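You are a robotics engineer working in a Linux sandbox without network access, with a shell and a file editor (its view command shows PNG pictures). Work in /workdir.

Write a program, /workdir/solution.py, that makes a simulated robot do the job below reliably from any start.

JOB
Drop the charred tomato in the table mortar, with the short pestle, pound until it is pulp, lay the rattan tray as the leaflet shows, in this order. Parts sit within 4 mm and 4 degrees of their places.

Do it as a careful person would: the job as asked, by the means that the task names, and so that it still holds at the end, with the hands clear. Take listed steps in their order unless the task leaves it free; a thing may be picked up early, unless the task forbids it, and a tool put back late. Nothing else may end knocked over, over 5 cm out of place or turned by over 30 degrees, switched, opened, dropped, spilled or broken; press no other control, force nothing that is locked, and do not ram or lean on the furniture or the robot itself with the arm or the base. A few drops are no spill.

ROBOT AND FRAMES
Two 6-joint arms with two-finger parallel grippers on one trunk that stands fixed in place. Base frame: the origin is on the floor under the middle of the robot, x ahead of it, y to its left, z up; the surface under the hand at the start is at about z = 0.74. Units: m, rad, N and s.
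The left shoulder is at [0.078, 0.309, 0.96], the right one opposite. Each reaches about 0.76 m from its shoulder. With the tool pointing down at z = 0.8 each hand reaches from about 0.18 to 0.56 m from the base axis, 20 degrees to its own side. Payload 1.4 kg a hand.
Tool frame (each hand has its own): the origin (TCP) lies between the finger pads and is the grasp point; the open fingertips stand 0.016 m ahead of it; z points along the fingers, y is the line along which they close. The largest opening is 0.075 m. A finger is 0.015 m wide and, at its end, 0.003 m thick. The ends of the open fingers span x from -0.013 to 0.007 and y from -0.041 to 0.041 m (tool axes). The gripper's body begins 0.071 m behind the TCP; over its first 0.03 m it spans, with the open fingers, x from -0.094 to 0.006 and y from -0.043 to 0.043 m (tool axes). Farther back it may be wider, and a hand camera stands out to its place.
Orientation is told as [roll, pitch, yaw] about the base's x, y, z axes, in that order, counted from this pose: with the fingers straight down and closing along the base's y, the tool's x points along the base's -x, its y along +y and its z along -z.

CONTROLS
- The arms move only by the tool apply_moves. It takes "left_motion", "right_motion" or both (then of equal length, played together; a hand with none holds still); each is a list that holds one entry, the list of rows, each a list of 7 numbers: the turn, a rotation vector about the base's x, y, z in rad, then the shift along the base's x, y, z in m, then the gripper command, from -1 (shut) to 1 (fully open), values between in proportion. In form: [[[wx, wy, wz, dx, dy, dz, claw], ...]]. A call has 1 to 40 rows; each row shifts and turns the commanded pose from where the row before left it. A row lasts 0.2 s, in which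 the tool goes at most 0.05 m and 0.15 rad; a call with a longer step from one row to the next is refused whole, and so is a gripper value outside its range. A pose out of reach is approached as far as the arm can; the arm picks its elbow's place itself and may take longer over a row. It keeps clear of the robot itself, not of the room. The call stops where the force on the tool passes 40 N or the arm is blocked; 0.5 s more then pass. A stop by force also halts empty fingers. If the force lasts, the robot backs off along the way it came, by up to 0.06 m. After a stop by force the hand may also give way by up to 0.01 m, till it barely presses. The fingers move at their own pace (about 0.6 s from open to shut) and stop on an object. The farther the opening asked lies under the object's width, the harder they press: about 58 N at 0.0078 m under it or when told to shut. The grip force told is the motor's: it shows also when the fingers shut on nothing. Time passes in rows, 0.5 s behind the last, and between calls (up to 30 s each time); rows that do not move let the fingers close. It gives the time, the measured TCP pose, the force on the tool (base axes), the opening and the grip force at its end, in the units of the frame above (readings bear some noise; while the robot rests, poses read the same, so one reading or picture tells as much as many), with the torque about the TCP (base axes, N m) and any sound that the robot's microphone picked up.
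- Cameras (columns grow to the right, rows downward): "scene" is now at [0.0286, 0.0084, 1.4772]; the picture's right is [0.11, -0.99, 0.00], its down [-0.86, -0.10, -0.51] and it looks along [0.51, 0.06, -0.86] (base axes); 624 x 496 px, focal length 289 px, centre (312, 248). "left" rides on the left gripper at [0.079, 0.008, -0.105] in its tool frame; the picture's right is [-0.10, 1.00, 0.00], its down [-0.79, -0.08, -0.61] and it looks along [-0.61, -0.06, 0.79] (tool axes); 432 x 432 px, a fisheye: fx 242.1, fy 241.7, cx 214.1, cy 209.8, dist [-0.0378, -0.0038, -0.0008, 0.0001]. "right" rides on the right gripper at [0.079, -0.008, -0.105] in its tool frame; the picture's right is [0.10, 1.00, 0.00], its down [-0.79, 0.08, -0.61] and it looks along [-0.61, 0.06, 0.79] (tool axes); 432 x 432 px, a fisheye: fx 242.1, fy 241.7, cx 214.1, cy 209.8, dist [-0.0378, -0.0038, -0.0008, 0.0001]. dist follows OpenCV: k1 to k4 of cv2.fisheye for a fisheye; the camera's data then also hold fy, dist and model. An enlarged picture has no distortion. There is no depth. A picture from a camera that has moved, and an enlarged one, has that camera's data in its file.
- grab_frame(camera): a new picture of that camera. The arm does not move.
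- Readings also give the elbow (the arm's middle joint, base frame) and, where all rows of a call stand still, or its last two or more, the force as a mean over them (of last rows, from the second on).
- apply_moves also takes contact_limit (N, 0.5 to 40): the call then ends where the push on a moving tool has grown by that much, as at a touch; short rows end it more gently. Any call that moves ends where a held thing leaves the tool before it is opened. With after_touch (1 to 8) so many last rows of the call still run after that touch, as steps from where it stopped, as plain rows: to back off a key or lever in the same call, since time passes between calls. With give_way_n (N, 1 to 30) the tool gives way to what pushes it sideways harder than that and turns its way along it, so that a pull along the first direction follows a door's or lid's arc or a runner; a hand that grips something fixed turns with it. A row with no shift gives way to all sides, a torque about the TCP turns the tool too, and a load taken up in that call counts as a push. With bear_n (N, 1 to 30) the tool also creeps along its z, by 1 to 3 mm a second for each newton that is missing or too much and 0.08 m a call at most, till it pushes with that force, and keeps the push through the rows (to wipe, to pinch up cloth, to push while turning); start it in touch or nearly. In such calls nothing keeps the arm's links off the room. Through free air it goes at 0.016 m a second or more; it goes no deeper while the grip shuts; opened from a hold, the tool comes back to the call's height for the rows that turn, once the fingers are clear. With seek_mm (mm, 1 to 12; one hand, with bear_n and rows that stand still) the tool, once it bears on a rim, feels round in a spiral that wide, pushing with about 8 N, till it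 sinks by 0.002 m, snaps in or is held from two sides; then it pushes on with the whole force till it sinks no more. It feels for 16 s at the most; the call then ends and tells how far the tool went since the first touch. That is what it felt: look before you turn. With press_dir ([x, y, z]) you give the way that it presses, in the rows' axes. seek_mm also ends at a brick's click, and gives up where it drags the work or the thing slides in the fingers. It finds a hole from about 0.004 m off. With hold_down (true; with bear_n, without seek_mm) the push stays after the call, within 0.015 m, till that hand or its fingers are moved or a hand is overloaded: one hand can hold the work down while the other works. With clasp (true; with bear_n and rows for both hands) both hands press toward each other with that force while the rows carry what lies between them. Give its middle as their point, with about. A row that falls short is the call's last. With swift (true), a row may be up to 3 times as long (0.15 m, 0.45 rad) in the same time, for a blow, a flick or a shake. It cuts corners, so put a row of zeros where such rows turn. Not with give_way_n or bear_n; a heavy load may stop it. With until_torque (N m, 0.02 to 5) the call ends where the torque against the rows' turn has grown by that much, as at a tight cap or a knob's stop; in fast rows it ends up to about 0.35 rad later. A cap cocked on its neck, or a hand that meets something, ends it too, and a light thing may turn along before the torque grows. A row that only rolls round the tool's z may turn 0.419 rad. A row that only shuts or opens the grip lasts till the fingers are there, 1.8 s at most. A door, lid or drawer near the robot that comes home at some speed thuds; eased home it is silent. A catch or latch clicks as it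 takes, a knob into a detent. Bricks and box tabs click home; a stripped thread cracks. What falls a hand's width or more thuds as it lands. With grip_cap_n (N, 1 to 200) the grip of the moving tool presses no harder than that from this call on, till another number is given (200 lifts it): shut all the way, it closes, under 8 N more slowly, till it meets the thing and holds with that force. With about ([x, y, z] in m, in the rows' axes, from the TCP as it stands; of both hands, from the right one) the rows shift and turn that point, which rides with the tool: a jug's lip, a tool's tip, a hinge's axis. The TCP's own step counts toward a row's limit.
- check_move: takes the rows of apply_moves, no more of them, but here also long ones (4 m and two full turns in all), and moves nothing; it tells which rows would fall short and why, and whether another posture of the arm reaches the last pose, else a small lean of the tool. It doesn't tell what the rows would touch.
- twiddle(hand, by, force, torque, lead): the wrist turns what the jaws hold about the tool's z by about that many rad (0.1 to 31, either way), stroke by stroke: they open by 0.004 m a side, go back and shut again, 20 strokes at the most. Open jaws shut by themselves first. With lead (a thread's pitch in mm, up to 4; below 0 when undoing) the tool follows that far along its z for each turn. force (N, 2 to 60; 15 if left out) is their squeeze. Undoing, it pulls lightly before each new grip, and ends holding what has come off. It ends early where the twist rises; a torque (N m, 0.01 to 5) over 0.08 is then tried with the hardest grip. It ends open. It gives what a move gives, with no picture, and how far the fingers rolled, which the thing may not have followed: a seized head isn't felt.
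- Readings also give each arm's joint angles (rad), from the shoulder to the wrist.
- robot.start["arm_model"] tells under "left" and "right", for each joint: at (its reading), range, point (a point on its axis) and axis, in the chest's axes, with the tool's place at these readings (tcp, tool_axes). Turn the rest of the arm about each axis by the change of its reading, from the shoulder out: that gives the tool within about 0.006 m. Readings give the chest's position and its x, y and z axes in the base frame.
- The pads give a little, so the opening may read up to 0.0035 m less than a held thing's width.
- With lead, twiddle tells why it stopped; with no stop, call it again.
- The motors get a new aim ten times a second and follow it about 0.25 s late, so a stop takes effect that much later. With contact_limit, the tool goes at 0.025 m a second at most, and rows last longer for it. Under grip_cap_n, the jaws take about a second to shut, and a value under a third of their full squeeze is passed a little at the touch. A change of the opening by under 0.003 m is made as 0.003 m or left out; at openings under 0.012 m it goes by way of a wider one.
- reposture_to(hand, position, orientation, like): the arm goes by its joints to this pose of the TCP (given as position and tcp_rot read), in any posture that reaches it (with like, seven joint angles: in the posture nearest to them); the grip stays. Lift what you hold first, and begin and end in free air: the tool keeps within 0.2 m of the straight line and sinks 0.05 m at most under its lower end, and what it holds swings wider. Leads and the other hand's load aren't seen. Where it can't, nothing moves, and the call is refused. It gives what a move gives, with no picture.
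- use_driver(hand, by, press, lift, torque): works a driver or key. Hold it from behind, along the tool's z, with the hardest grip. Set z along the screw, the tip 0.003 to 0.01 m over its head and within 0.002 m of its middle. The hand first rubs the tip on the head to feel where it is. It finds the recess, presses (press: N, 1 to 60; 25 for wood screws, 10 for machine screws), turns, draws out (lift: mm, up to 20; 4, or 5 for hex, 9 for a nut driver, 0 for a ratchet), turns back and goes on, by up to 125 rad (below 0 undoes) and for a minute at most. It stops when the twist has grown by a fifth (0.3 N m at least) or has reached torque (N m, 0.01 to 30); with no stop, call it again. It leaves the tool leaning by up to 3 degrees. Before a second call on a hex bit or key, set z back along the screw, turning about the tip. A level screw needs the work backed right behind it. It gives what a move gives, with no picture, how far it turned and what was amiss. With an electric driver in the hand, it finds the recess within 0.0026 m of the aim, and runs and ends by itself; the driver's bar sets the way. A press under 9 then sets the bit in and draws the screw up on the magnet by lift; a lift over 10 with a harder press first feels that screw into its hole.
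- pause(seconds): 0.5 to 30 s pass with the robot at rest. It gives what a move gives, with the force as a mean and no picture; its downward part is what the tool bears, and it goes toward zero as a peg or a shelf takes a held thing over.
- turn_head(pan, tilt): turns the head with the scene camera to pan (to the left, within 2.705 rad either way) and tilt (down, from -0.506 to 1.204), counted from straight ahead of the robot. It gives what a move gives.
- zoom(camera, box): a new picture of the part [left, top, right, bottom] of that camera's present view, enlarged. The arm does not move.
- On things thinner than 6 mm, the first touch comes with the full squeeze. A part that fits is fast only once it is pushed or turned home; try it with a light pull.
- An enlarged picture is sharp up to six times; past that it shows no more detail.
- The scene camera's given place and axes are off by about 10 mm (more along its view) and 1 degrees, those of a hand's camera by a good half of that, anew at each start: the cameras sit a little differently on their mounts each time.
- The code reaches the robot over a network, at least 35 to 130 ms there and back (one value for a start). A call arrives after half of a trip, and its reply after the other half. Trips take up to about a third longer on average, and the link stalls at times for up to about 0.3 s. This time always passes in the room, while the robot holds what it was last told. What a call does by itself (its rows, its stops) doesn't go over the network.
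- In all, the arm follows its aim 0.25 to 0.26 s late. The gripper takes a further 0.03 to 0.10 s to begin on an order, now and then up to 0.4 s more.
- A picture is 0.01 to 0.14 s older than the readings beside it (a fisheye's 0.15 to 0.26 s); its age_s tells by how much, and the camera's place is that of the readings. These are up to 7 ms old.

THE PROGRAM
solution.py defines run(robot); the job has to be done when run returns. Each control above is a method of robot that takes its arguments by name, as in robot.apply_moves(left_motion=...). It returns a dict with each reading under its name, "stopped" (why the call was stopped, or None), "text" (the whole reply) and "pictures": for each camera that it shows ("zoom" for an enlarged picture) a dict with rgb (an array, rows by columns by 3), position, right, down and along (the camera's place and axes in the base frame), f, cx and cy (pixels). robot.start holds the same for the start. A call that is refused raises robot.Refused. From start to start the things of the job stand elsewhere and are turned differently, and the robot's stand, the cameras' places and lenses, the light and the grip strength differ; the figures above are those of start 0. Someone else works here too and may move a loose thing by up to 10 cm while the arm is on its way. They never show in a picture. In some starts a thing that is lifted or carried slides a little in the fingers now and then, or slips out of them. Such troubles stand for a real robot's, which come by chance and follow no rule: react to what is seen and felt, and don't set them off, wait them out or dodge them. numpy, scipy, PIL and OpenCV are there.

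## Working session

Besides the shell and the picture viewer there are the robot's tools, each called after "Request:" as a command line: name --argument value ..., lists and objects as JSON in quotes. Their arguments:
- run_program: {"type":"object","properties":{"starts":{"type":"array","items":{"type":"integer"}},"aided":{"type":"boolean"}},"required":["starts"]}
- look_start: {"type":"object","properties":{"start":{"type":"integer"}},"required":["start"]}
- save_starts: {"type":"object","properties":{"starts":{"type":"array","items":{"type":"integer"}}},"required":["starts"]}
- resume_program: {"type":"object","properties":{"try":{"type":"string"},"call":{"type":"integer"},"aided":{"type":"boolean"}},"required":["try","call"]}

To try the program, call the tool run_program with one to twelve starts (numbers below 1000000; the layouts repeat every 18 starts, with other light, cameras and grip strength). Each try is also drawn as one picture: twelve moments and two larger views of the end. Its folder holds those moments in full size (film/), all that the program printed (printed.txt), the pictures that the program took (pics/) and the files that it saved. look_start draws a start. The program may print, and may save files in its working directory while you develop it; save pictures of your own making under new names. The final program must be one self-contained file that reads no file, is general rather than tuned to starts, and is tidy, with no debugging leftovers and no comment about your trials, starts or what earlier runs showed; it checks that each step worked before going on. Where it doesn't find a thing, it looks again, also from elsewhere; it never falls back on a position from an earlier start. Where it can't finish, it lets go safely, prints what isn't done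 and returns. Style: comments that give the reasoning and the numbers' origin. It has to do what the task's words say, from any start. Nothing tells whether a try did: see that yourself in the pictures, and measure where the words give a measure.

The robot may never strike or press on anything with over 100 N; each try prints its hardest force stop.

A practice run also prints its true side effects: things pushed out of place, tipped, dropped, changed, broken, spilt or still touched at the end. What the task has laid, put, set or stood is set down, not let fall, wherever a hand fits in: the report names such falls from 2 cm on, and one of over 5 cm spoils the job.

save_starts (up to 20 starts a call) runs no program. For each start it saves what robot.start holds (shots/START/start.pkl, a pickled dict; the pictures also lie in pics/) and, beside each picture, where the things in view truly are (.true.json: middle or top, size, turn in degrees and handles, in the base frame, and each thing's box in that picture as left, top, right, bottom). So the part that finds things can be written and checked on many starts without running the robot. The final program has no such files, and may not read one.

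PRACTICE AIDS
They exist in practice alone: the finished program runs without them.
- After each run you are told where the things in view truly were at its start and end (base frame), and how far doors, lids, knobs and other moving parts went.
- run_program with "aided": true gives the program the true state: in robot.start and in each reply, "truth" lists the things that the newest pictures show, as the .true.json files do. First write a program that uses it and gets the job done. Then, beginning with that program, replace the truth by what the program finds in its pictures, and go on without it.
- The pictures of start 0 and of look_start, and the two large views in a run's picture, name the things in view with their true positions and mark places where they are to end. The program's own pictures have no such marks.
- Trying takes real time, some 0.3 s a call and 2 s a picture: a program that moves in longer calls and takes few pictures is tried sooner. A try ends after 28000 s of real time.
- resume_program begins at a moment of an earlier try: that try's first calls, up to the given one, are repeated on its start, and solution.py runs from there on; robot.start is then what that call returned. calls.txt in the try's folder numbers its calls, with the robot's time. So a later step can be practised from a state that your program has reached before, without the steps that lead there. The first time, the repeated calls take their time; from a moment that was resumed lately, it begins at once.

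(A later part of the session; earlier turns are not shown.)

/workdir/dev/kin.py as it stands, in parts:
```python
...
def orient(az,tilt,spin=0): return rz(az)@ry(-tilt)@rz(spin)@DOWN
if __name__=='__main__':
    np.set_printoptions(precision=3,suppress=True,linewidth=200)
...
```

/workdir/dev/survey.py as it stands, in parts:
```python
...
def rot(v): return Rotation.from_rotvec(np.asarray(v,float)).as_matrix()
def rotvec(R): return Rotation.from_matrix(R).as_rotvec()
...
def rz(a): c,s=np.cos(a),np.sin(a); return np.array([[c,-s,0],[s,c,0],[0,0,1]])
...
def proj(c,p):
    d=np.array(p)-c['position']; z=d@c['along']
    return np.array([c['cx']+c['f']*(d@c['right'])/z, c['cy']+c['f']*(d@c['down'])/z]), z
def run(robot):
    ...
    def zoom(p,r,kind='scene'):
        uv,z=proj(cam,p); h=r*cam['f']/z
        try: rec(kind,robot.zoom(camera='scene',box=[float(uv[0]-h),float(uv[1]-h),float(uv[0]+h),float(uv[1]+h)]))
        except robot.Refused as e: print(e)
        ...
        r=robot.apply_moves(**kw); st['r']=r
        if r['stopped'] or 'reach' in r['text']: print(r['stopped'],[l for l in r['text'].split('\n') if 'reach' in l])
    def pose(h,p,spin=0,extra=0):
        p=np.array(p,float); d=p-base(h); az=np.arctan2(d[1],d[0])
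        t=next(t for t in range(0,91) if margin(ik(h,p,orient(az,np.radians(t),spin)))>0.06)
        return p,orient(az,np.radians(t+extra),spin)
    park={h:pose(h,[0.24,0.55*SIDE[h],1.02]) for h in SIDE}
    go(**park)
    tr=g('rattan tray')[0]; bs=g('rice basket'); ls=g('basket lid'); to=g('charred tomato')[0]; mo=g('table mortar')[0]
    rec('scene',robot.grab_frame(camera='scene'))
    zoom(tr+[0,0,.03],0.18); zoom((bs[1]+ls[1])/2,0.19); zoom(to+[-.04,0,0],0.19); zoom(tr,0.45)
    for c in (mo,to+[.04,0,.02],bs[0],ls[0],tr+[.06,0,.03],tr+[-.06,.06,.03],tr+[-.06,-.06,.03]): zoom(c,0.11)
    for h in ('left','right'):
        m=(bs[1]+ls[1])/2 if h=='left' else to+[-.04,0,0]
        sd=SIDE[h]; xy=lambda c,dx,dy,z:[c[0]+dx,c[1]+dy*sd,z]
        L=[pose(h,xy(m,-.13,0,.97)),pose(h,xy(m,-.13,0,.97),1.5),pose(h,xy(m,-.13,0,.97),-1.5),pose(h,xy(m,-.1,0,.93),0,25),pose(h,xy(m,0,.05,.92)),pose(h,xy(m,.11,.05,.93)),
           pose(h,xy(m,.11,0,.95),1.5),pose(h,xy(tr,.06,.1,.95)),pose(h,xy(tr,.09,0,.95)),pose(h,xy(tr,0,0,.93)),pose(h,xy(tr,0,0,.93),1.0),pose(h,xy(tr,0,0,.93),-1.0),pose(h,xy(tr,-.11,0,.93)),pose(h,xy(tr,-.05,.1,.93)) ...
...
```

View /workdir/dev/a.png

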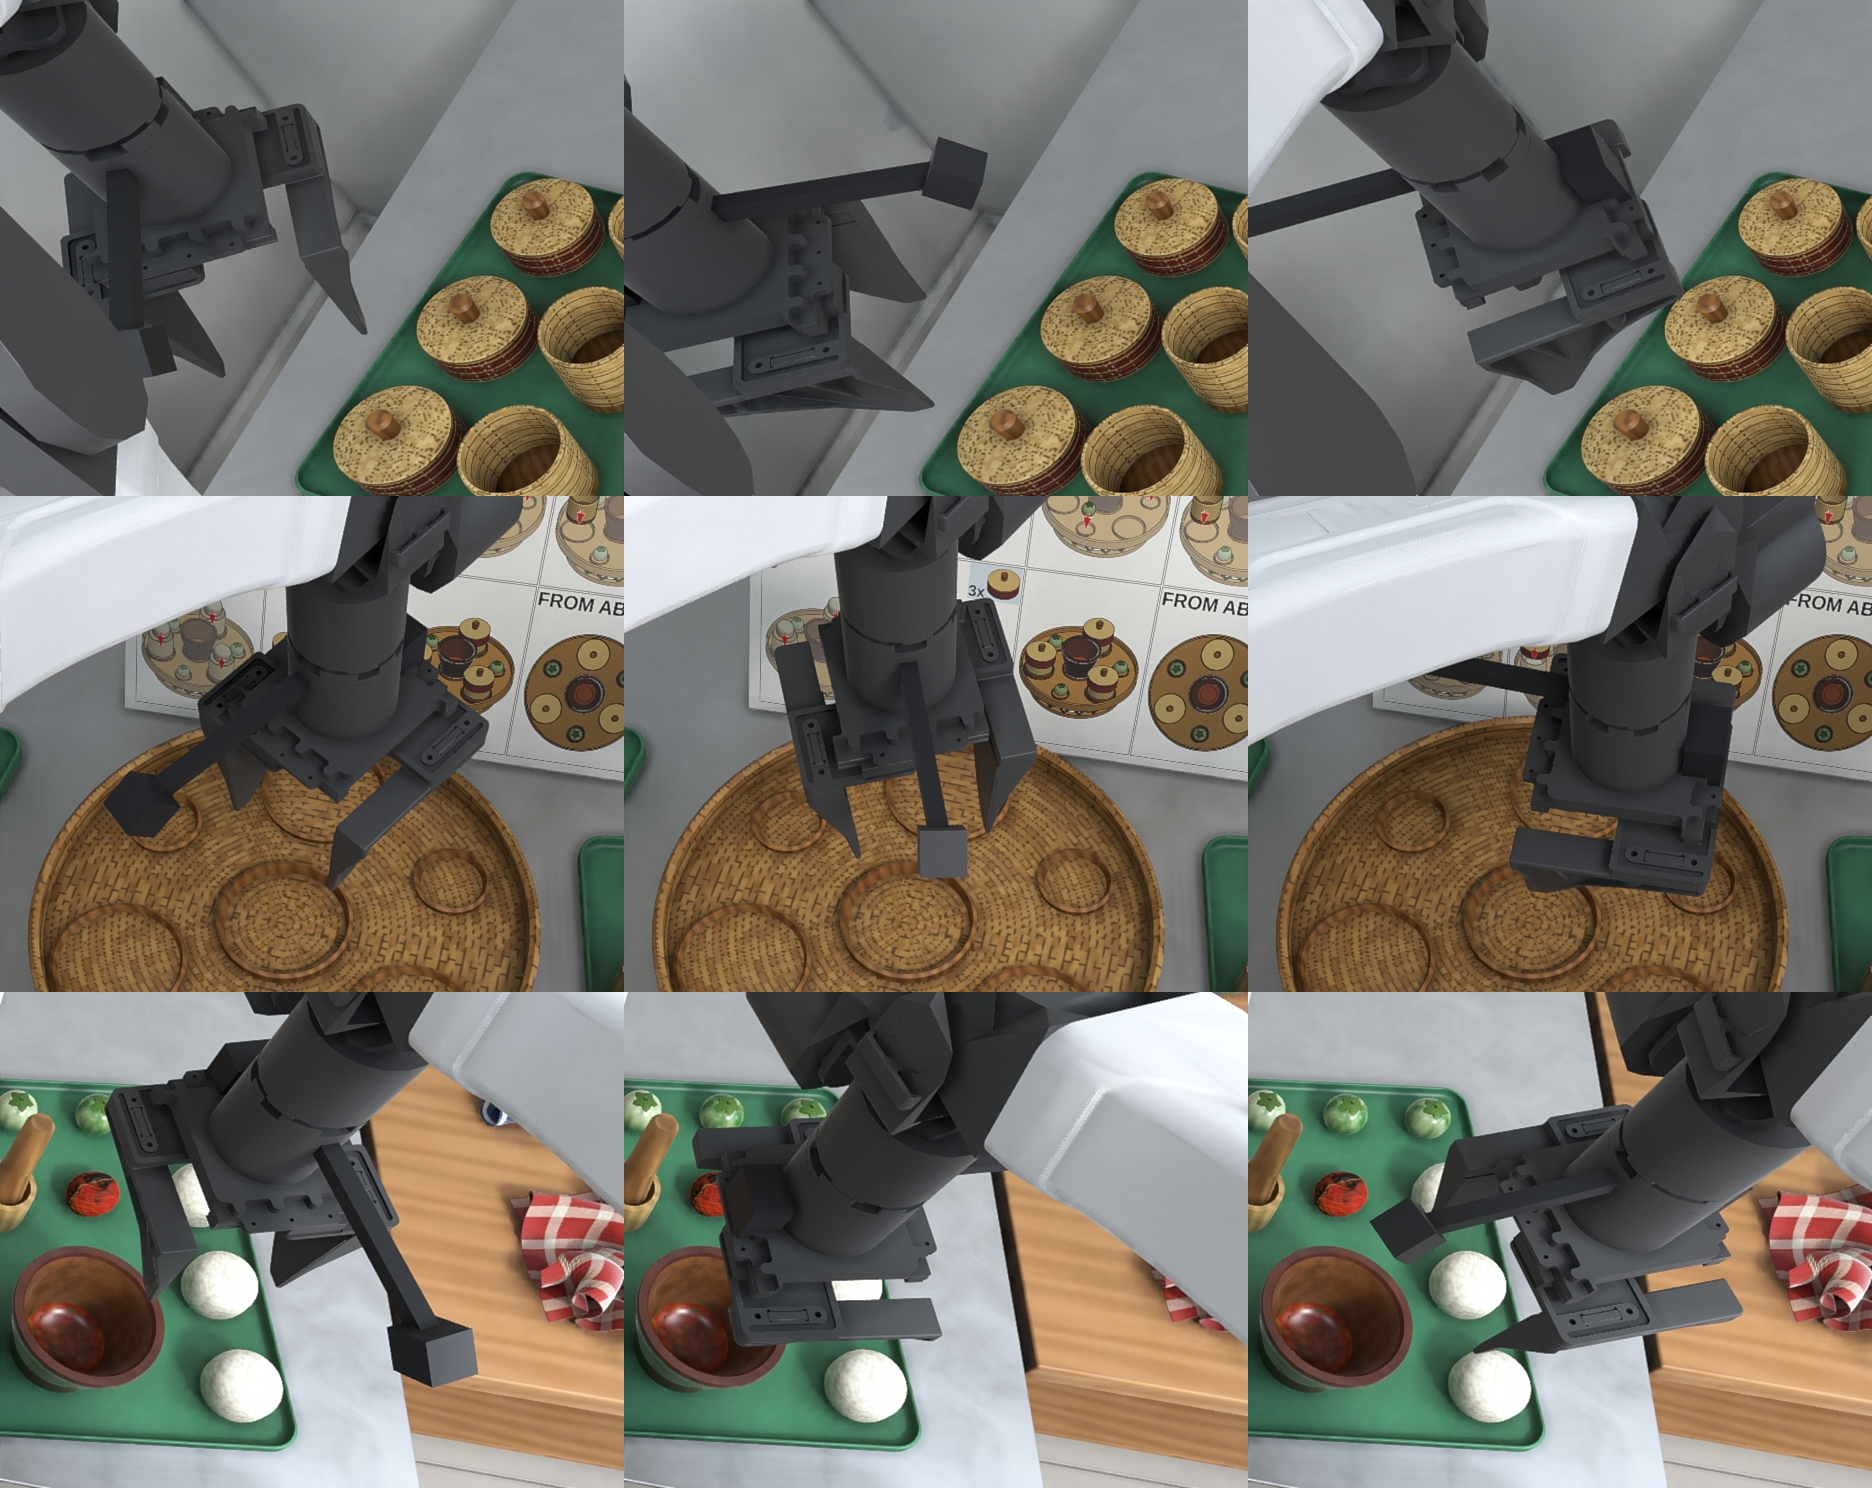

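View /workdir/dev/b.png

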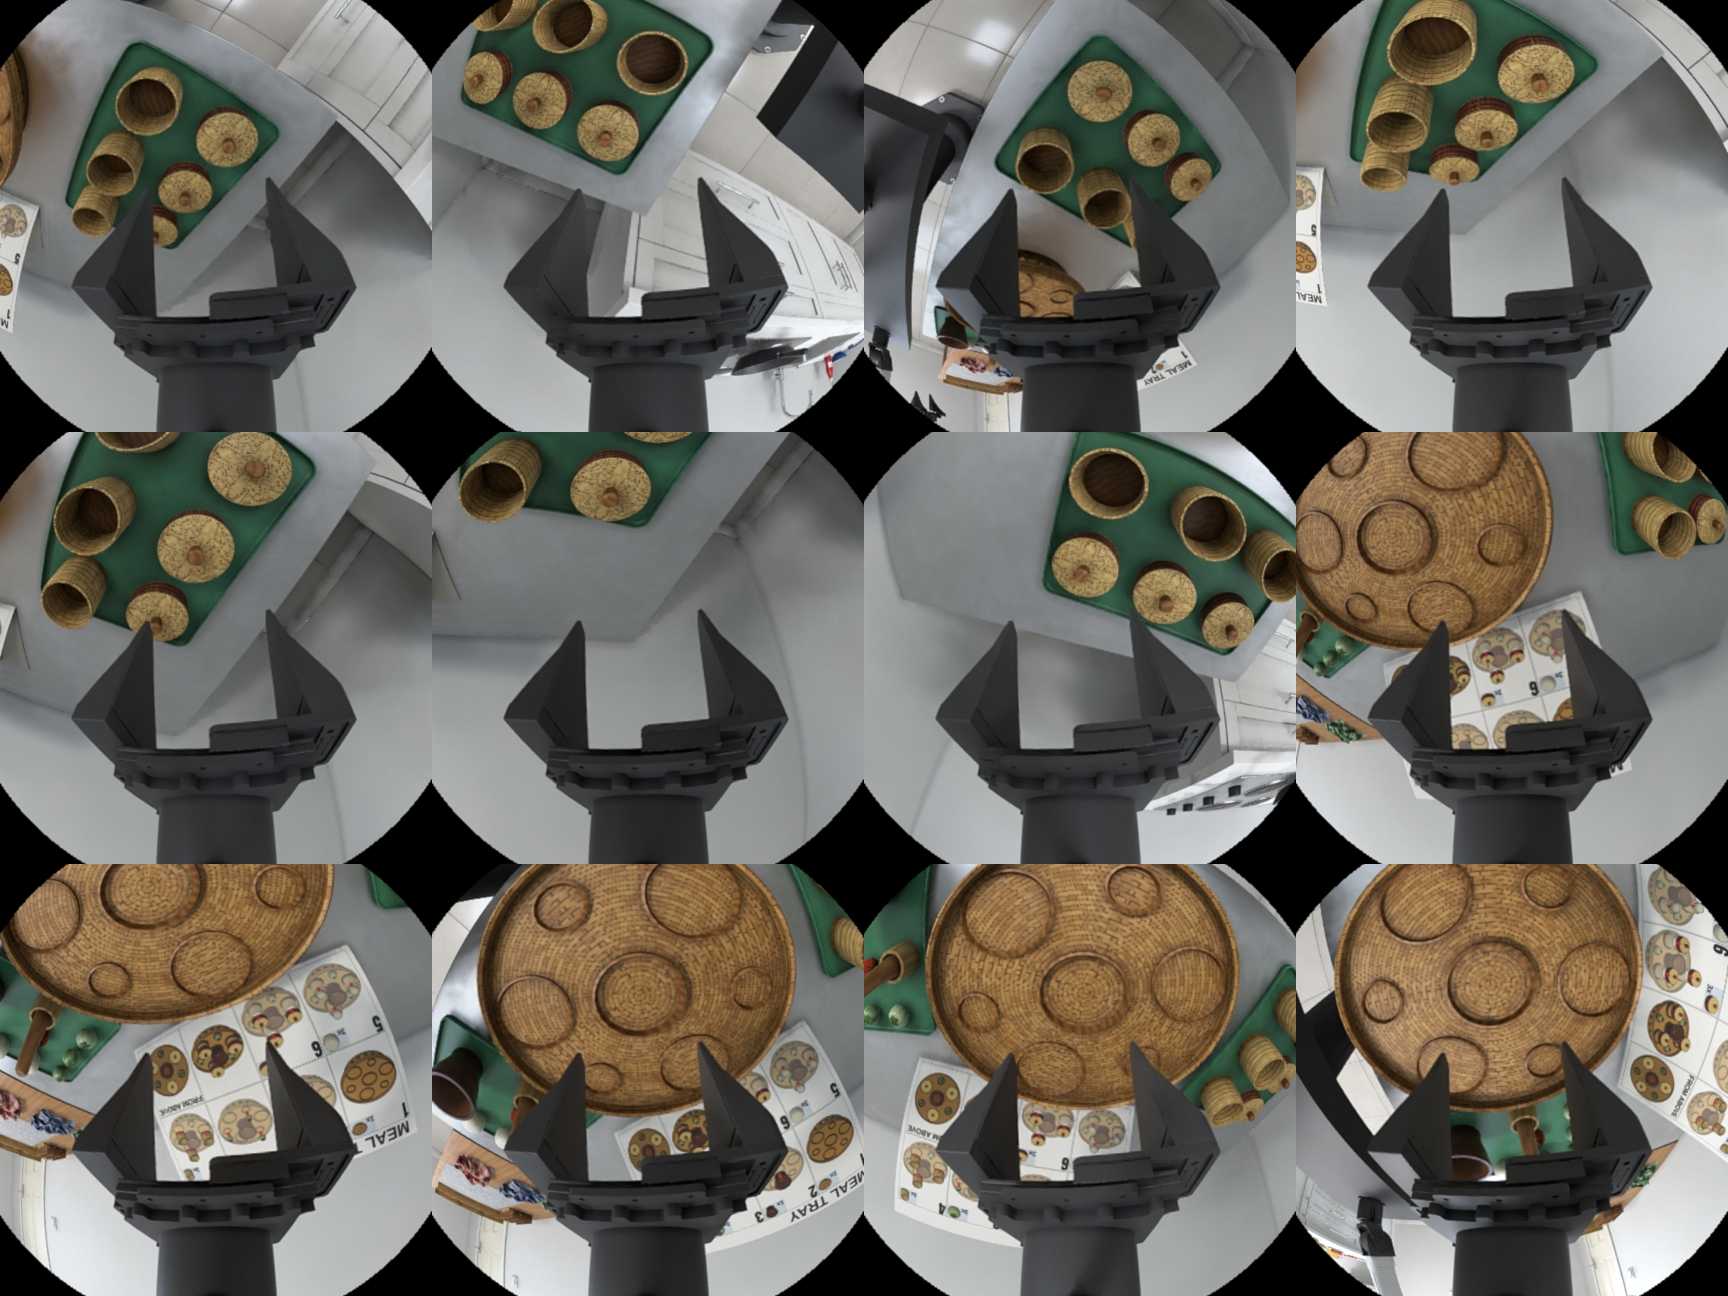

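```bash
cd /workdir; cat > dev/vis.py <<'EOF'
import numpy as np, cv2, json, glob, pickle, os
from kin import *
from PIL import Image
np.set_printoptions(precision=4,suppress=True,linewidth=200)
def unit(v): return v/np.maximum(np.linalg.norm(v,axis=-1,keepdims=True),1e-12)
class View:
    def __init__(s,pic):
        s.rgb=pic['rgb']; s.p=np.array(pic['position'],float)
        u,_,vt=np.linalg.svd(np.column_stack([pic['right'],pic['down'],pic['along']])); s.R=u@vt
        s.f=np.array([pic['f'],pic.get('fy',pic['f'])]); s.c=np.array([pic['cx'],pic['cy']])-0.5
        s.dist=pic.get('dist'); s.size=np.array(s.rgb.shape[1::-1])
        s.p0,s.R0=s.p.copy(),s.R.copy()
        l=np.log(cv2.GaussianBlur(s.rgb.astype(np.float32),(0,0),0.7)+12)
        s.feat=np.dstack([l.mean(2),2.5*(l[...,0]-l[...,1]),1.5*(l[...,1]-l[...,2])]).astype(np.float32)
    def bend(s,t):
        k=s.dist; t2=t*t; return t*(1+t2*(k[0]+t2*(k[1]+t2*(k[2]+t2*k[3]))))
    def project(s,P):
        q=(P-s.p)@s.R
        if s.dist is None: return q[...,:2]/np.maximum(q[...,2:],1e-4)*s.f+s.c
        r=np.maximum(np.linalg.norm(q[...,:2],axis=-1,keepdims=True),1e-9)
        return q[...,:2]/r*s.bend(np.minimum(np.arctan2(r,q[...,2:]),1.7))*s.f+s.c
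    def rays(s,uv):
        m=(np.asarray(uv,float)-s.c)/s.f
        if s.dist is not None:
            r=np.maximum(np.linalg.norm(m,axis=-1,keepdims=True),1e-9); t=r
            for _ in range(8): t=t+r-s.bend(t)
            m=m/r*np.tan(np.minimum(t,1.5))
        return unit(np.concatenate([m,np.ones_like(m[...,:1])],-1))@s.R.T
    def plane(s,uv,z):
        d=s.rays(uv); return s.p+d*((z-s.p[2])/d[...,2:])
    def inside(s,uv,m=3): return ((uv>m)&(uv<s.size-1-m)).all(-1)
def sample(img,uv):
    return cv2.remap(img,uv.astype(np.float32),None,cv2.INTER_LINEAR,borderMode=cv2.BORDER_REPLICATE)
def load(f):
    d=json.load(open(f.replace('.png','.json'))); d['rgb']=np.array(Image.open(f).convert('RGB')); v=View(d); v.name=f; return v
def mont(ims,out,cols):
    h=max(i.shape[0] for i in ims); w=max(i.shape[1] for i in ims); W=np.zeros((h*((len(ims)+cols-1)//cols),w*min(cols,len(ims)),3),np.uint8)
    for k,i in enumerate(ims): W[h*(k//cols):h*(k//cols)+i.shape[0],w*(k%cols):w*(k%cols)+i.shape[1]]=i
    Image.fromarray(W).save(out)
def draw(v,pts,scale=2,img=None,col=(0,255,255),r=0):
    if img is None: img=cv2.resize(v.rgb,None,fx=scale,fy=scale,interpolation=cv2.INTER_CUBIC)
    for u in np.round((pts+0.5)*scale-0.5).astype(int):
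        if abs(u).max()<9999: cv2.circle(img,tuple(int(x) for x in u),r,col,-1)
    return img
def truth(s): return json.load(open(f'/workdir/shots/{s}/pics/000_scene.true.json'))['things']
EOF
cd dev; python3 - <<'EOF'
from vis import *
for s in (0,3,14):
    fs=sorted(glob.glob(f'../runs/004_start{s}/pics/*zoom.png'))[:11]
    print([(os.path.basename(f)[:3],load(f).f[0]) for f in fs])
fs=sorted(glob.glob(f'../runs/004_start3/pics/*zoom.png'))
mont([cv2.resize(load(fs[i]).rgb,None,fx=1.55,fy=1.55,interpolation=cv2.INTER_CUBIC) for i in (5,6,8,9)],'a.png',2)
EOF
```

```text
[('003', np.float64(1143.2)), ('004', np.float64(1137.8)), ('005', np.float64(1099.4)), ('006', np.float64(471.8)), ('007', np.float64(1741.2)), ('008', np.float64(1952.0)), ('009', np.float64(1820.7)), ('010', np.float64(1853.6)), ('011', np.float64(1941.4)), ('012', np.float64(1811.5)), ('013', np.float64(1795.6))]
[('003', np.float64(1062.1)), ('004', np.float64(1106.0)), ('005', np.float64(1025.6)), ('006', np.float64(439.2)), ('007', np.float64(1614.9)), ('008', np.float64(1815.4)), ('009', np.float64(1764.7)), ('010', np.float64(1821.7)), ('011', np.float64(1803.0)), ('012', np.float64(1685.6)), ('013', np.float64(1660.8))]
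[('003', np.float64(1151.2)), ('004', np.float64(1149.5)), ('005', np.float64(1105.6)), ('006', np.float64(474.0)), ('007', np.float64(1738.1)), ('008', np.float64(1972.9)), ('009', np.float64(1825.8)), ('010', np.float64(1868.7)), ('011', np.float64(1955.9)), ('012', np.float64(1817.5)), ('013', np.float64(1799.0))]
```

View /workdir/dev/a.png

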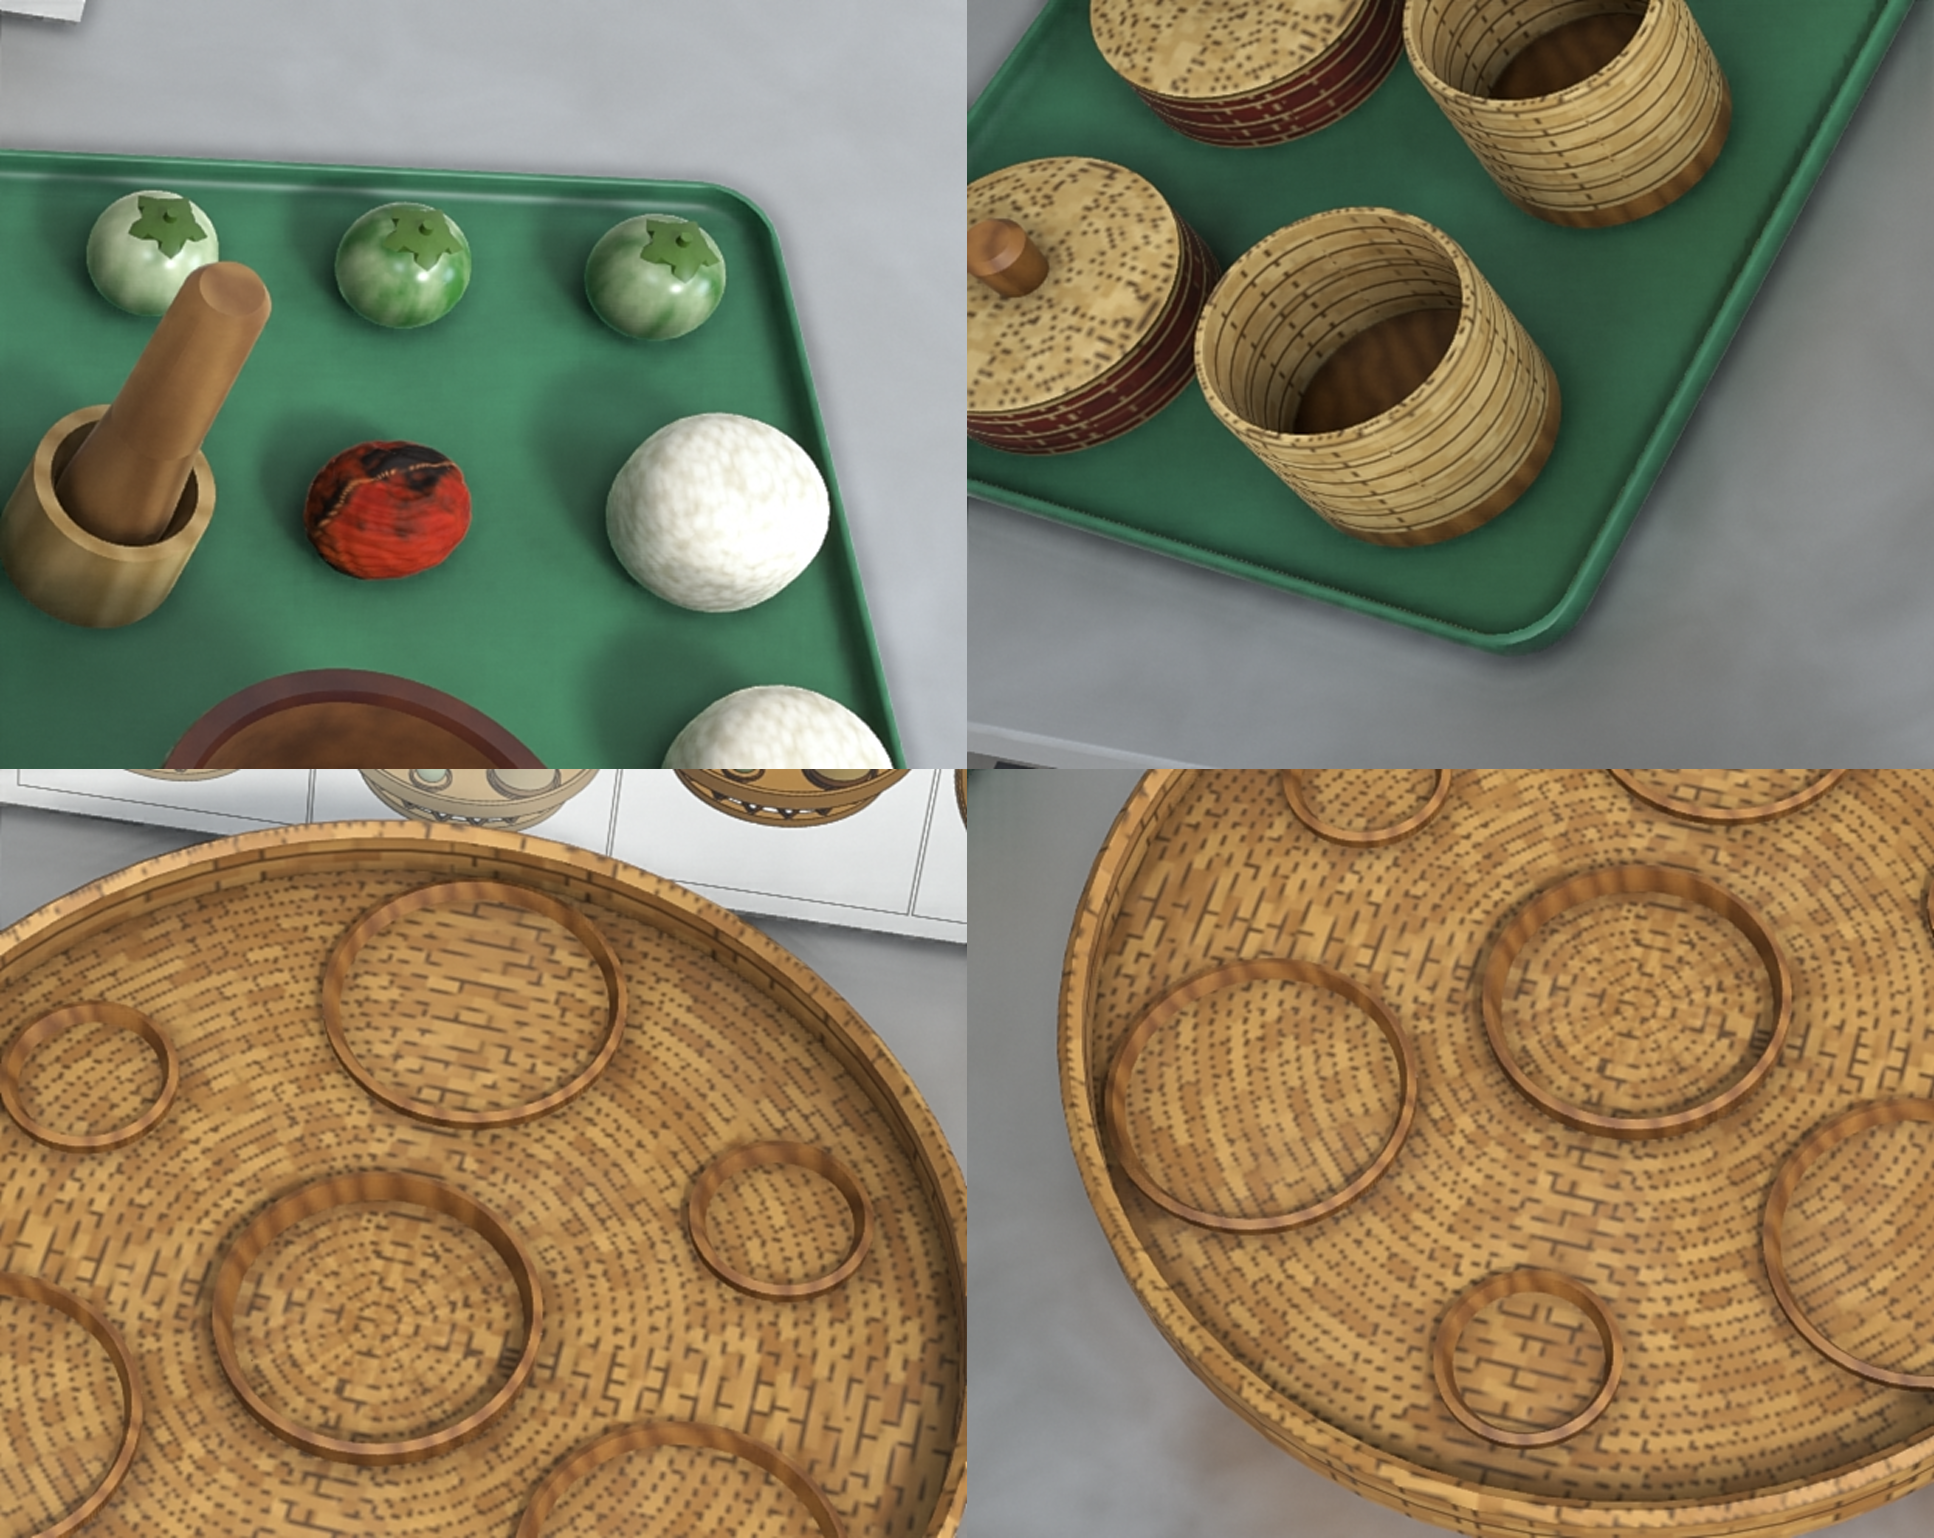

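```bash
cd /workdir/dev; cat > dims.py <<'EOF'
from vis import *
from scipy.optimize import least_squares
import scipy.sparse as sp
D=dict(b_r=38,b_rt=38,b_ri=35,b_fl=8,b_band=8, l_r=43,l_h=30,l_k0=9,l_k1=10,l_kh=49,l_k2=8,
 m_f=36,m_fh=10,m_w=34,m_wh=14,m_b=51,m_bh=75,m_r=54,m_ri=46,m_fr=30,m_fl=22,
 p_r=16,p_h1=30,p_r2=13,p_h2=70,p_r3=11.5,p_h3=135,p_r4=7, c_r=25,c_h=40,c_ri=21,
 s_r=27,s_n=2.5,s_h=44, a_r=19,a_n=2.1,a_h=34, t_r=168,t_h=82,t_r2=165,t_r0=163,t_h0=62,t_ri=160,t_fl=66,t_rf=158)
def sup(r,h,n):
    t=np.linspace(-np.pi/2,np.pi/2,15); return np.column_stack([r*np.abs(np.cos(t))**(2/n),h/2*(1+np.sign(np.sin(t))*np.abs(np.sin(t))**(2/n))])
def profiles(d):
    g=type('o',(),d)
    P={'rice basket':([(0,0),(g.b_r,0),(g.b_r,g.b_band),(g.b_rt,68),(g.b_ri,68),(g.b_ri,g.b_fl),(0,g.b_fl)],[2,5]),
    'basket lid':([(0,0),(g.l_r,0),(g.l_r,g.l_h),(g.l_k0,g.l_h),(g.l_k1,g.l_kh),(g.l_k2,52),(0,52)],[3]),
    'table mortar':([(0,0),(g.m_f,0),(g.m_f,g.m_fh),(g.m_w,g.m_wh),(g.m_b,g.m_bh),(g.m_r,g.m_bh+2),(g.m_r,83),(g.m_ri,83),(g.m_fr,g.m_fl),(0,g.m_fl)],[8]),
    'short pestle':([(0,0),(12,3),(g.p_r,12),(g.p_r,g.p_h1),(g.p_r2,g.p_h2),(g.p_r3,g.p_h3),(g.p_r4,140),(0,140)],[]),
    'cup':([(0,0),(g.c_r,0),(g.c_r,g.c_h),(g.c_ri,g.c_h),(g.c_ri,1),(0,1)],[]),
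    'sticky rice ball':(sup(g.s_r,g.s_h,g.s_n),[]),'round aubergine':(sup(g.a_r,g.a_h,g.a_n),[]),'charred tomato':(sup(22,32,2),[]),
    'rattan tray':([(0,0),(120,0),(110,g.t_h0-1),(g.t_r0,g.t_h0),(g.t_r,g.t_h),(g.t_r2,86),(g.t_ri,86),(g.t_rf,g.t_fl),(0,g.t_fl)],[])}
    return {k:(np.array(v[0],float)/1000,v[1]) for k,v in P.items()}
def outline(prof,creases,e,step):
    """params (i,f,alpha,kind) for upright body, e = eye relative to foot"""
    Dh,az=np.hypot(e[0],e[1]),np.arctan2(e[1],e[0]); d=np.diff(prof,axis=0); n=unit(np.column_stack([d[:,1],-d[:,0]])); out=[]
    for i in range(len(d)):
        if abs(n[i,0])>1e-6 and n[i,0]>0:
            c=(prof[i,0]-n[i,1]*(e[2]-prof[i,1])/n[i,0])/Dh
            if abs(c)<1:
                k=max(1,int(np.linalg.norm(d[i])/step))
                for f in (np.arange(k)+.5)/k:
                    for sg in(1,-1):
                        a=az+sg*np.arccos(c); out.append((i,f,a,d[i,0]*np.cos(a),d[i,0]*np.sin(a),d[i,1],n[i,0]*np.cos(a),n[i,0]*np.sin(a),n[i,1],1))
        if i:
            k=max(8,int(2*np.pi*prof[i,0]/step)); al=np.arange(k)*2*np.pi/k
            fa,fb=[n[j,0]*(Dh*np.cos(al)-prof[i,0])+n[j,1]*(e[2]-prof[i,1])>0 for j in(i-1,i)]
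            convex=d[i-1,0]*d[i,1]-d[i-1,1]*d[i,0]>0; m=n[i-1]+n[i]
            for a,x,y in zip(al+az,fa,fb):
                if (x!=y and convex) or (x and y and i in creases): out.append((i,0,a,-np.sin(a),np.cos(a),0,m[0]*np.cos(a),m[0]*np.sin(a),m[1],x!=y))
    return np.array(out)
def pts(prof,o):
    i=o[:,0].astype(int); rh=prof[i]+(prof[i+1]-prof[i])*o[:,1:2]
    return np.column_stack([rh[:,0]*np.cos(o[:,2]),rh[:,0]*np.sin(o[:,2]),rh[:,1]])
def hit(prof,e,d):
    a,b=prof[:-1],prof[1:]; dh=b[:,1]-a[:,1]; dh=np.where(abs(dh)<1e-5,1e-5,dh); k=(b[:,0]-a[:,0])/dh
    r0=a[:,0]+k*(e[2]-a[:,1]); kd=d[:,2:]*k
    A=(d[:,:2]**2).sum(1)[:,None]-kd**2; B=(d[:,:2]@e[:2])[:,None]-r0*kd; C=e[:2]@e[:2]-r0**2
    disc=B*B-A*C; s=np.sqrt(np.maximum(disc,0)); best=np.full(len(d),9.)
    for t in((-B-s)/A,(-B+s)/A):
        f=(e[2]+t*d[:,2:]-a[:,1])/dh
        best=np.minimum(best,np.where((disc>0)&(f>=0)&(f<=1)&(t>0),t,9).min(1))
    return best
def edges(v,things,PR,step=5):
    res=[]
    for k,(n,p) in enumerate(things):
        if n=='charred tomato': continue
        dist=np.linalg.norm(v.p-p); o=outline(*PR[n],v.p-p,step*dist/v.f[0]); P=pts(PR[n][0],o)+p
        uv=v.project(P); ok=v.inside(uv,6)&((P-v.p)@v.R[:,2]>0.02)
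        if v.dist is not None: ok&=np.linalg.norm(uv-v.c,axis=1)<225
        if not ok.any(): continue
        o,P,uv=o[ok],P[ok],uv[ok]; t=unit(v.project(P+1e-5*unit(o[:,3:6]))-uv); nn=np.column_stack([-t[:,1],t[:,0]])
        nn*=np.sign(((v.project(P+1e-5*o[:,6:9])-uv)*nn).sum(1))[:,None]
        d=v.rays(uv+1.5*nn); h=np.min([hit(PR[m][0],v.p-q,d) for m,q in things],0)
        ok=h>np.linalg.norm(P-v.p,axis=1)-0.006
        if ok.any(): res.append((k,o[ok],uv[ok],nn[ok],h[ok]>8))
    return res
def search(v,uv,nn,free,rng):
    s=np.arange(-rng-1,rng+1.01,0.5); t=np.column_stack([nn[:,1],-nn[:,0]])
    F=np.mean([sample(v.feat,uv[:,None]+nn[:,None]*s[:,None]+t[:,None]*j) for j in(-2,-1,0,1,2)],0)
    C=np.mean([sample(v.rgb.astype(np.float32),uv[:,None]+nn[:,None]*s[:,None]+t[:,None]*j) for j in(-2,-1,0,1,2)],0)
    g=F[:,:-4]-F[:,4:]; m=np.linalg.norm(g,axis=2); s=s[2:-2]
    w=g[...,1]/2.5+g[...,2]/1.5
    m=np.where(free[:,None],np.minimum(m,np.maximum(w,0)*4),m)
    j=np.argmax(m*np.exp(-0.5*(s/rng)**2),1); r=np.arange(len(uv))
    lin=np.linalg.norm(C[:,:-4]-C[:,4:],axis=2)**3*(abs(s-s[j][:,None])<=1.6)
    return (lin*s).sum(1)/(lin.sum(1)+1e-9),m[r,j]>0.12
def gripmask(v):
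    l=np.log(cv2.GaussianBlur(v.rgb.astype(np.float32),(0,0),1.5)+12)
    m=((np.ptp(l,axis=2)<0.13)&(l.mean(2)<np.log(90))).astype(np.uint8)
    m=cv2.morphologyEx(m,cv2.MORPH_OPEN,np.ones((5,5),np.uint8))
    return cv2.dilate(m,np.ones((9,9),np.uint8))
def coarse(v,things,PR,span=0.14):
    E=edges(v,things,PR); P=np.vstack([(pts(PR[things[k][0]][0],o)+things[k][1])[fr] for k,o,uv,nn,fr in E]); N=np.vstack([nn[fr] for k,o,uv,nn,fr in E])
    w=cv2.GaussianBlur(np.clip(v.feat[...,1]/2.5+v.feat[...,2]/1.5,-.4,.6),(0,0),v.f[0]*0.012); G=np.dstack(np.gradient(w)[::-1]); best=(-1,)
    sh=np.stack(np.meshgrid(*[np.arange(-span,span,0.01)]*2),-1).reshape(-1,2); R0=v.R.copy()
    for roll in np.arange(-span,span+.01,0.02):
        v.R=R0@rz(roll); u=v.project(P); R1=v.R
        J=[]
        for ax in range(2): v.R=R1@rot(np.eye(3)[ax]*1e-4); J.append((v.project(P)-u)/1e-4)
        U=u+sh[:,0,None,None]*J[0]+sh[:,1,None,None]*J[1]
        sc=(-(sample(G,U)*N).sum(2)*v.inside(U)).sum(1); j=sc.argmax()
        if sc[j]>best[0]: best=(sc[j],R1@rot([*sh[j],0]))
    v.R=best[1]
def collect(v,things,PR,rng):
    out=[]
    for k,o,uv,nn,fr in edges(v,things,PR):
        d,ok=search(v,uv,nn,fr,rng)
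        if hasattr(v,'mask'): ok&=sample(v.mask,uv[None])[0]==0
        if ok.any(): out.append((k,o[ok],(uv+nn*d[:,None])[ok],nn[ok]))
    return out
def refine(vs,things,PR,rngs):
    for rng in rngs:
        M=[collect(v,things,PR,rng) for v in vs]; p0,R0=vs[0].p.copy(),vs[0].R.copy()
        A=[(v,np.vstack([pts(PR[things[k][0]][0],o)+things[k][1] for k,o,u,n in m]),np.vstack([x[2] for x in m]),np.vstack([x[3] for x in m])) for v,m in zip(vs,M) if m]
        def f(x):
            for v in vs: v.p=p0+x[:3]; v.R=rot(x[3:])@R0
            return np.concatenate([((v.project(P)-u)*n).sum(1) for v,P,u,n in A])
        r=least_squares(f,np.zeros(6),loss='cauchy',f_scale=rng/5,x_scale=1e-3); e=f(r.x)
    return len(e),np.median(abs(e))
def scene(s):
    T=[(t['name'],np.array([*t['centre'][:2],t['foot_top_z'][0]])) for t in truth(s) if t['name']!='serving tray']
    return T+[('cup',p) for n,p in T if n=='short pestle']
def overlay(v,things,PR,scale=1.5): return draw(v,np.vstack([e[2] for e in edges(v,things,PR,3)]),scale)
if __name__=='__main__':
    PR=profiles(D); out={}
    for s in (0,3,14):
        T=scene(s); fs=sorted(glob.glob(f'../runs/004_start{s}/pics/*.png'))[3:]; V=[load(f) for f in fs]
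        S=[v for v in V if v.size[0]==624 and 'zoom' in v.name][:11]
        coarse(S[3],T,PR,0.04)
        for v in S: v.R=S[3].R
        print(s,refine(S,T,PR,(16,10,6,4)),S[0].p-S[0].p0,np.degrees(rotvec(S[0].R@S[0].R0.T)))
        for v in S: out[v.name]=(v.p,v.R)
        for v in V:
            if v.size[0]==432:
                v.mask=gripmask(v)
                try: coarse(v,T,PR); q=refine([v],T,PR,(14,10,7,5,3))
                except Exception as e: print(v.name,e); continue
                print(v.name[-13:-4],q[0],round(q[1],2),end=' | '); out[v.name]=(v.p,v.R,q)
        if s==3: mont([overlay(S[i],T,PR) for i in (0,4,5,7)],'a.png',2)
    pickle.dump(out,open('poses.pkl','wb'))
EOF
time python3 dims.py
```

```text
0 (5771, np.float64(1.0648644533037221)) [ 0.0067 -0.0033  0.0052] [-0.3138 -0.4976 -0.1142]
/015_left 431 0.59 | /016_zoom 434 0.53 | /020_left 373 0.37 | /024_left 488 0.59 | /027_left 476 0.62 | /030_left 437 0.57 | /032_left 159 0.44 | /033_zoom 115 0.43 | /036_left 356 0.34 | /038_left 195 0.49 | /041_left 162 0.57 | ../runs/004_start0/pics/042_zoom.png need at least one array to concatenate
/044_left 278 0.35 | /045_zoom 178 0.28 | /049_left 298 0.36 | /053_left 254 0.35 | /056_left 295 0.59 | /059_left 492 0.53 | /060_zoom 222 0.49 | /063_zoom 225 0.54 | /067_zoom 219 0.47 | /070_zoom 224 0.55 | /074_zoom 220 0.57 | /077_zoom 226 0.5 | /079_zoom 146 0.38 | /082_zoom 140 0.39 | /084_zoom 153 0.71 | 089_right 359 0.62 | /090_zoom 335 0.67 | 094_right 362 0.6 | 098_right 289 0.5 | 101_right 435 0.7 | 104_right 363 0.51 | 106_right 135 0.29 | /107_zoom 95 0.26 | 110_right 289 0.43 | 112_right 158 0.55 | 115_right 143 0.44 | /116_zoom 78 0.36 | 118_right 279 0.66 | /119_zoom 176 0.54 | 122_right 231 0.29 | 126_right 286 0.42 | 129_right 317 0.62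 | 131_right 393 0.65 | /132_zoom 234 0.97 | 3 (5173, np.float64(1.0776716946566867)) [ 0.0037 -0.0103  0.0025] [-0.2406  0.4998 -0.7813]
/015_left 361 0.46 | /016_zoom 383 0.54 | /020_left 285 0.33 | /024_left 419 0.43 | /027_left 377 0.49 | /030_left 394 0.39 | /032_left 129 0.32 | /033_zoom 93 0.26 | /036_left 393 0.4 | /039_left 277 0.33 | /041_left 227 0.31 | /042_zoom 130 0.27 | /044_left 211 0.29 | /045_zoom 103 0.19 | /049_left 355 0.42 | /052_left 186 0.25 | /056_left 270 0.39 | /058_left 377 0.55 | /059_zoom 162 0.54 | /063_zoom 166 0.71 | /066_zoom 163 0.53 | /070_zoom 168 0.86 | /073_zoom 162 0.72 | /076_zoom 164 0.52 | /079_zoom 152 0.62 | /081_zoom 150 0.41 | /083_zoom 104 0.39 | 088_right 378 0.67 | /089_zoom 324 0.62 | 093_right 370 0.56 | 097_right 265 0.43 | 100_right 459 0.76 | 103_right 361 0.5 | 105_right 212 0.44 | /106_zoom 132 0.23 | 109_right 319 0.57 | 111_right 231 0.29 | 114_right 252 0.38 | /115_zoom 158 0.35 | 117_right 233 0.32 | /118_zoom 194 0.31 | 121_right 226 0.33 | 125_right 296 0.37 | 128_right 227 0.31 | 130_right 250 0.46 | /131_zoom 176 0.5 | /135_zoom 174 0.54 | /138_zoom 187 0.5 | /142_zoom 192 0.48 | /145_zoom 188 0.52 | /148_zoom 188 0.54 | /151_zoom 125 0.29 | /153_zoom 167 0.29 | /155_zoom 98 0.32 | 14 (5572, np.float64(1.1142743337906382)) [-0.008  -0.009   0.0221] [ 0.4797 -0.0589 -0.0547]
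/015_left 419 0.59 | /016_zoom 421 0.54 | /020_left 366 0.42 | /024_left 469 0.51 | /027_left 476 0.58 | /030_left 399 0.46 | /032_left 125 0.46 | /033_zoom 86 0.28 | /036_left 311 0.49 | /038_left 191 0.69 | /041_left 168 0.58 | /042_zoom 5 0.23 | /044_left 284 0.34 | /045_zoom 181 0.46 | /049_left 282 0.34 | /052_left 247 0.32 | /056_left 263 0.31 | /058_left 489 0.48 | /059_zoom 211 0.61 | /063_zoom 223 0.51 | /066_zoom 195 0.45 | /070_zoom 223 0.46 | /073_zoom 206 0.55 | /077_zoom 209 0.57 | /079_zoom 151 0.23 | /081_zoom 147 0.22 | /084_zoom 146 0.22 | 089_right 403 0.67 | /090_zoom 322 0.64 | 094_right 358 0.59 | 098_right 281 0.46 | 101_right 467 0.84 | 104_right 376 0.53 | 106_right 170 0.36 | /107_zoom 87 0.19 | 110_right 288 0.48 | 112_right 162 0.4 | 115_right 162 0.3 | /116_zoom 85 0.14 | 118_right 270 0.51 | /119_zoom 189 0.58 | 122_right 242 0.37 | 126_right 222 0.29 | 129_right 256 0.65 | 131_right 354 0.86 | /132_zoom 202 0.79 | 
real	2m24.630s
user	1m57.225s
sys	0m2.524s
```

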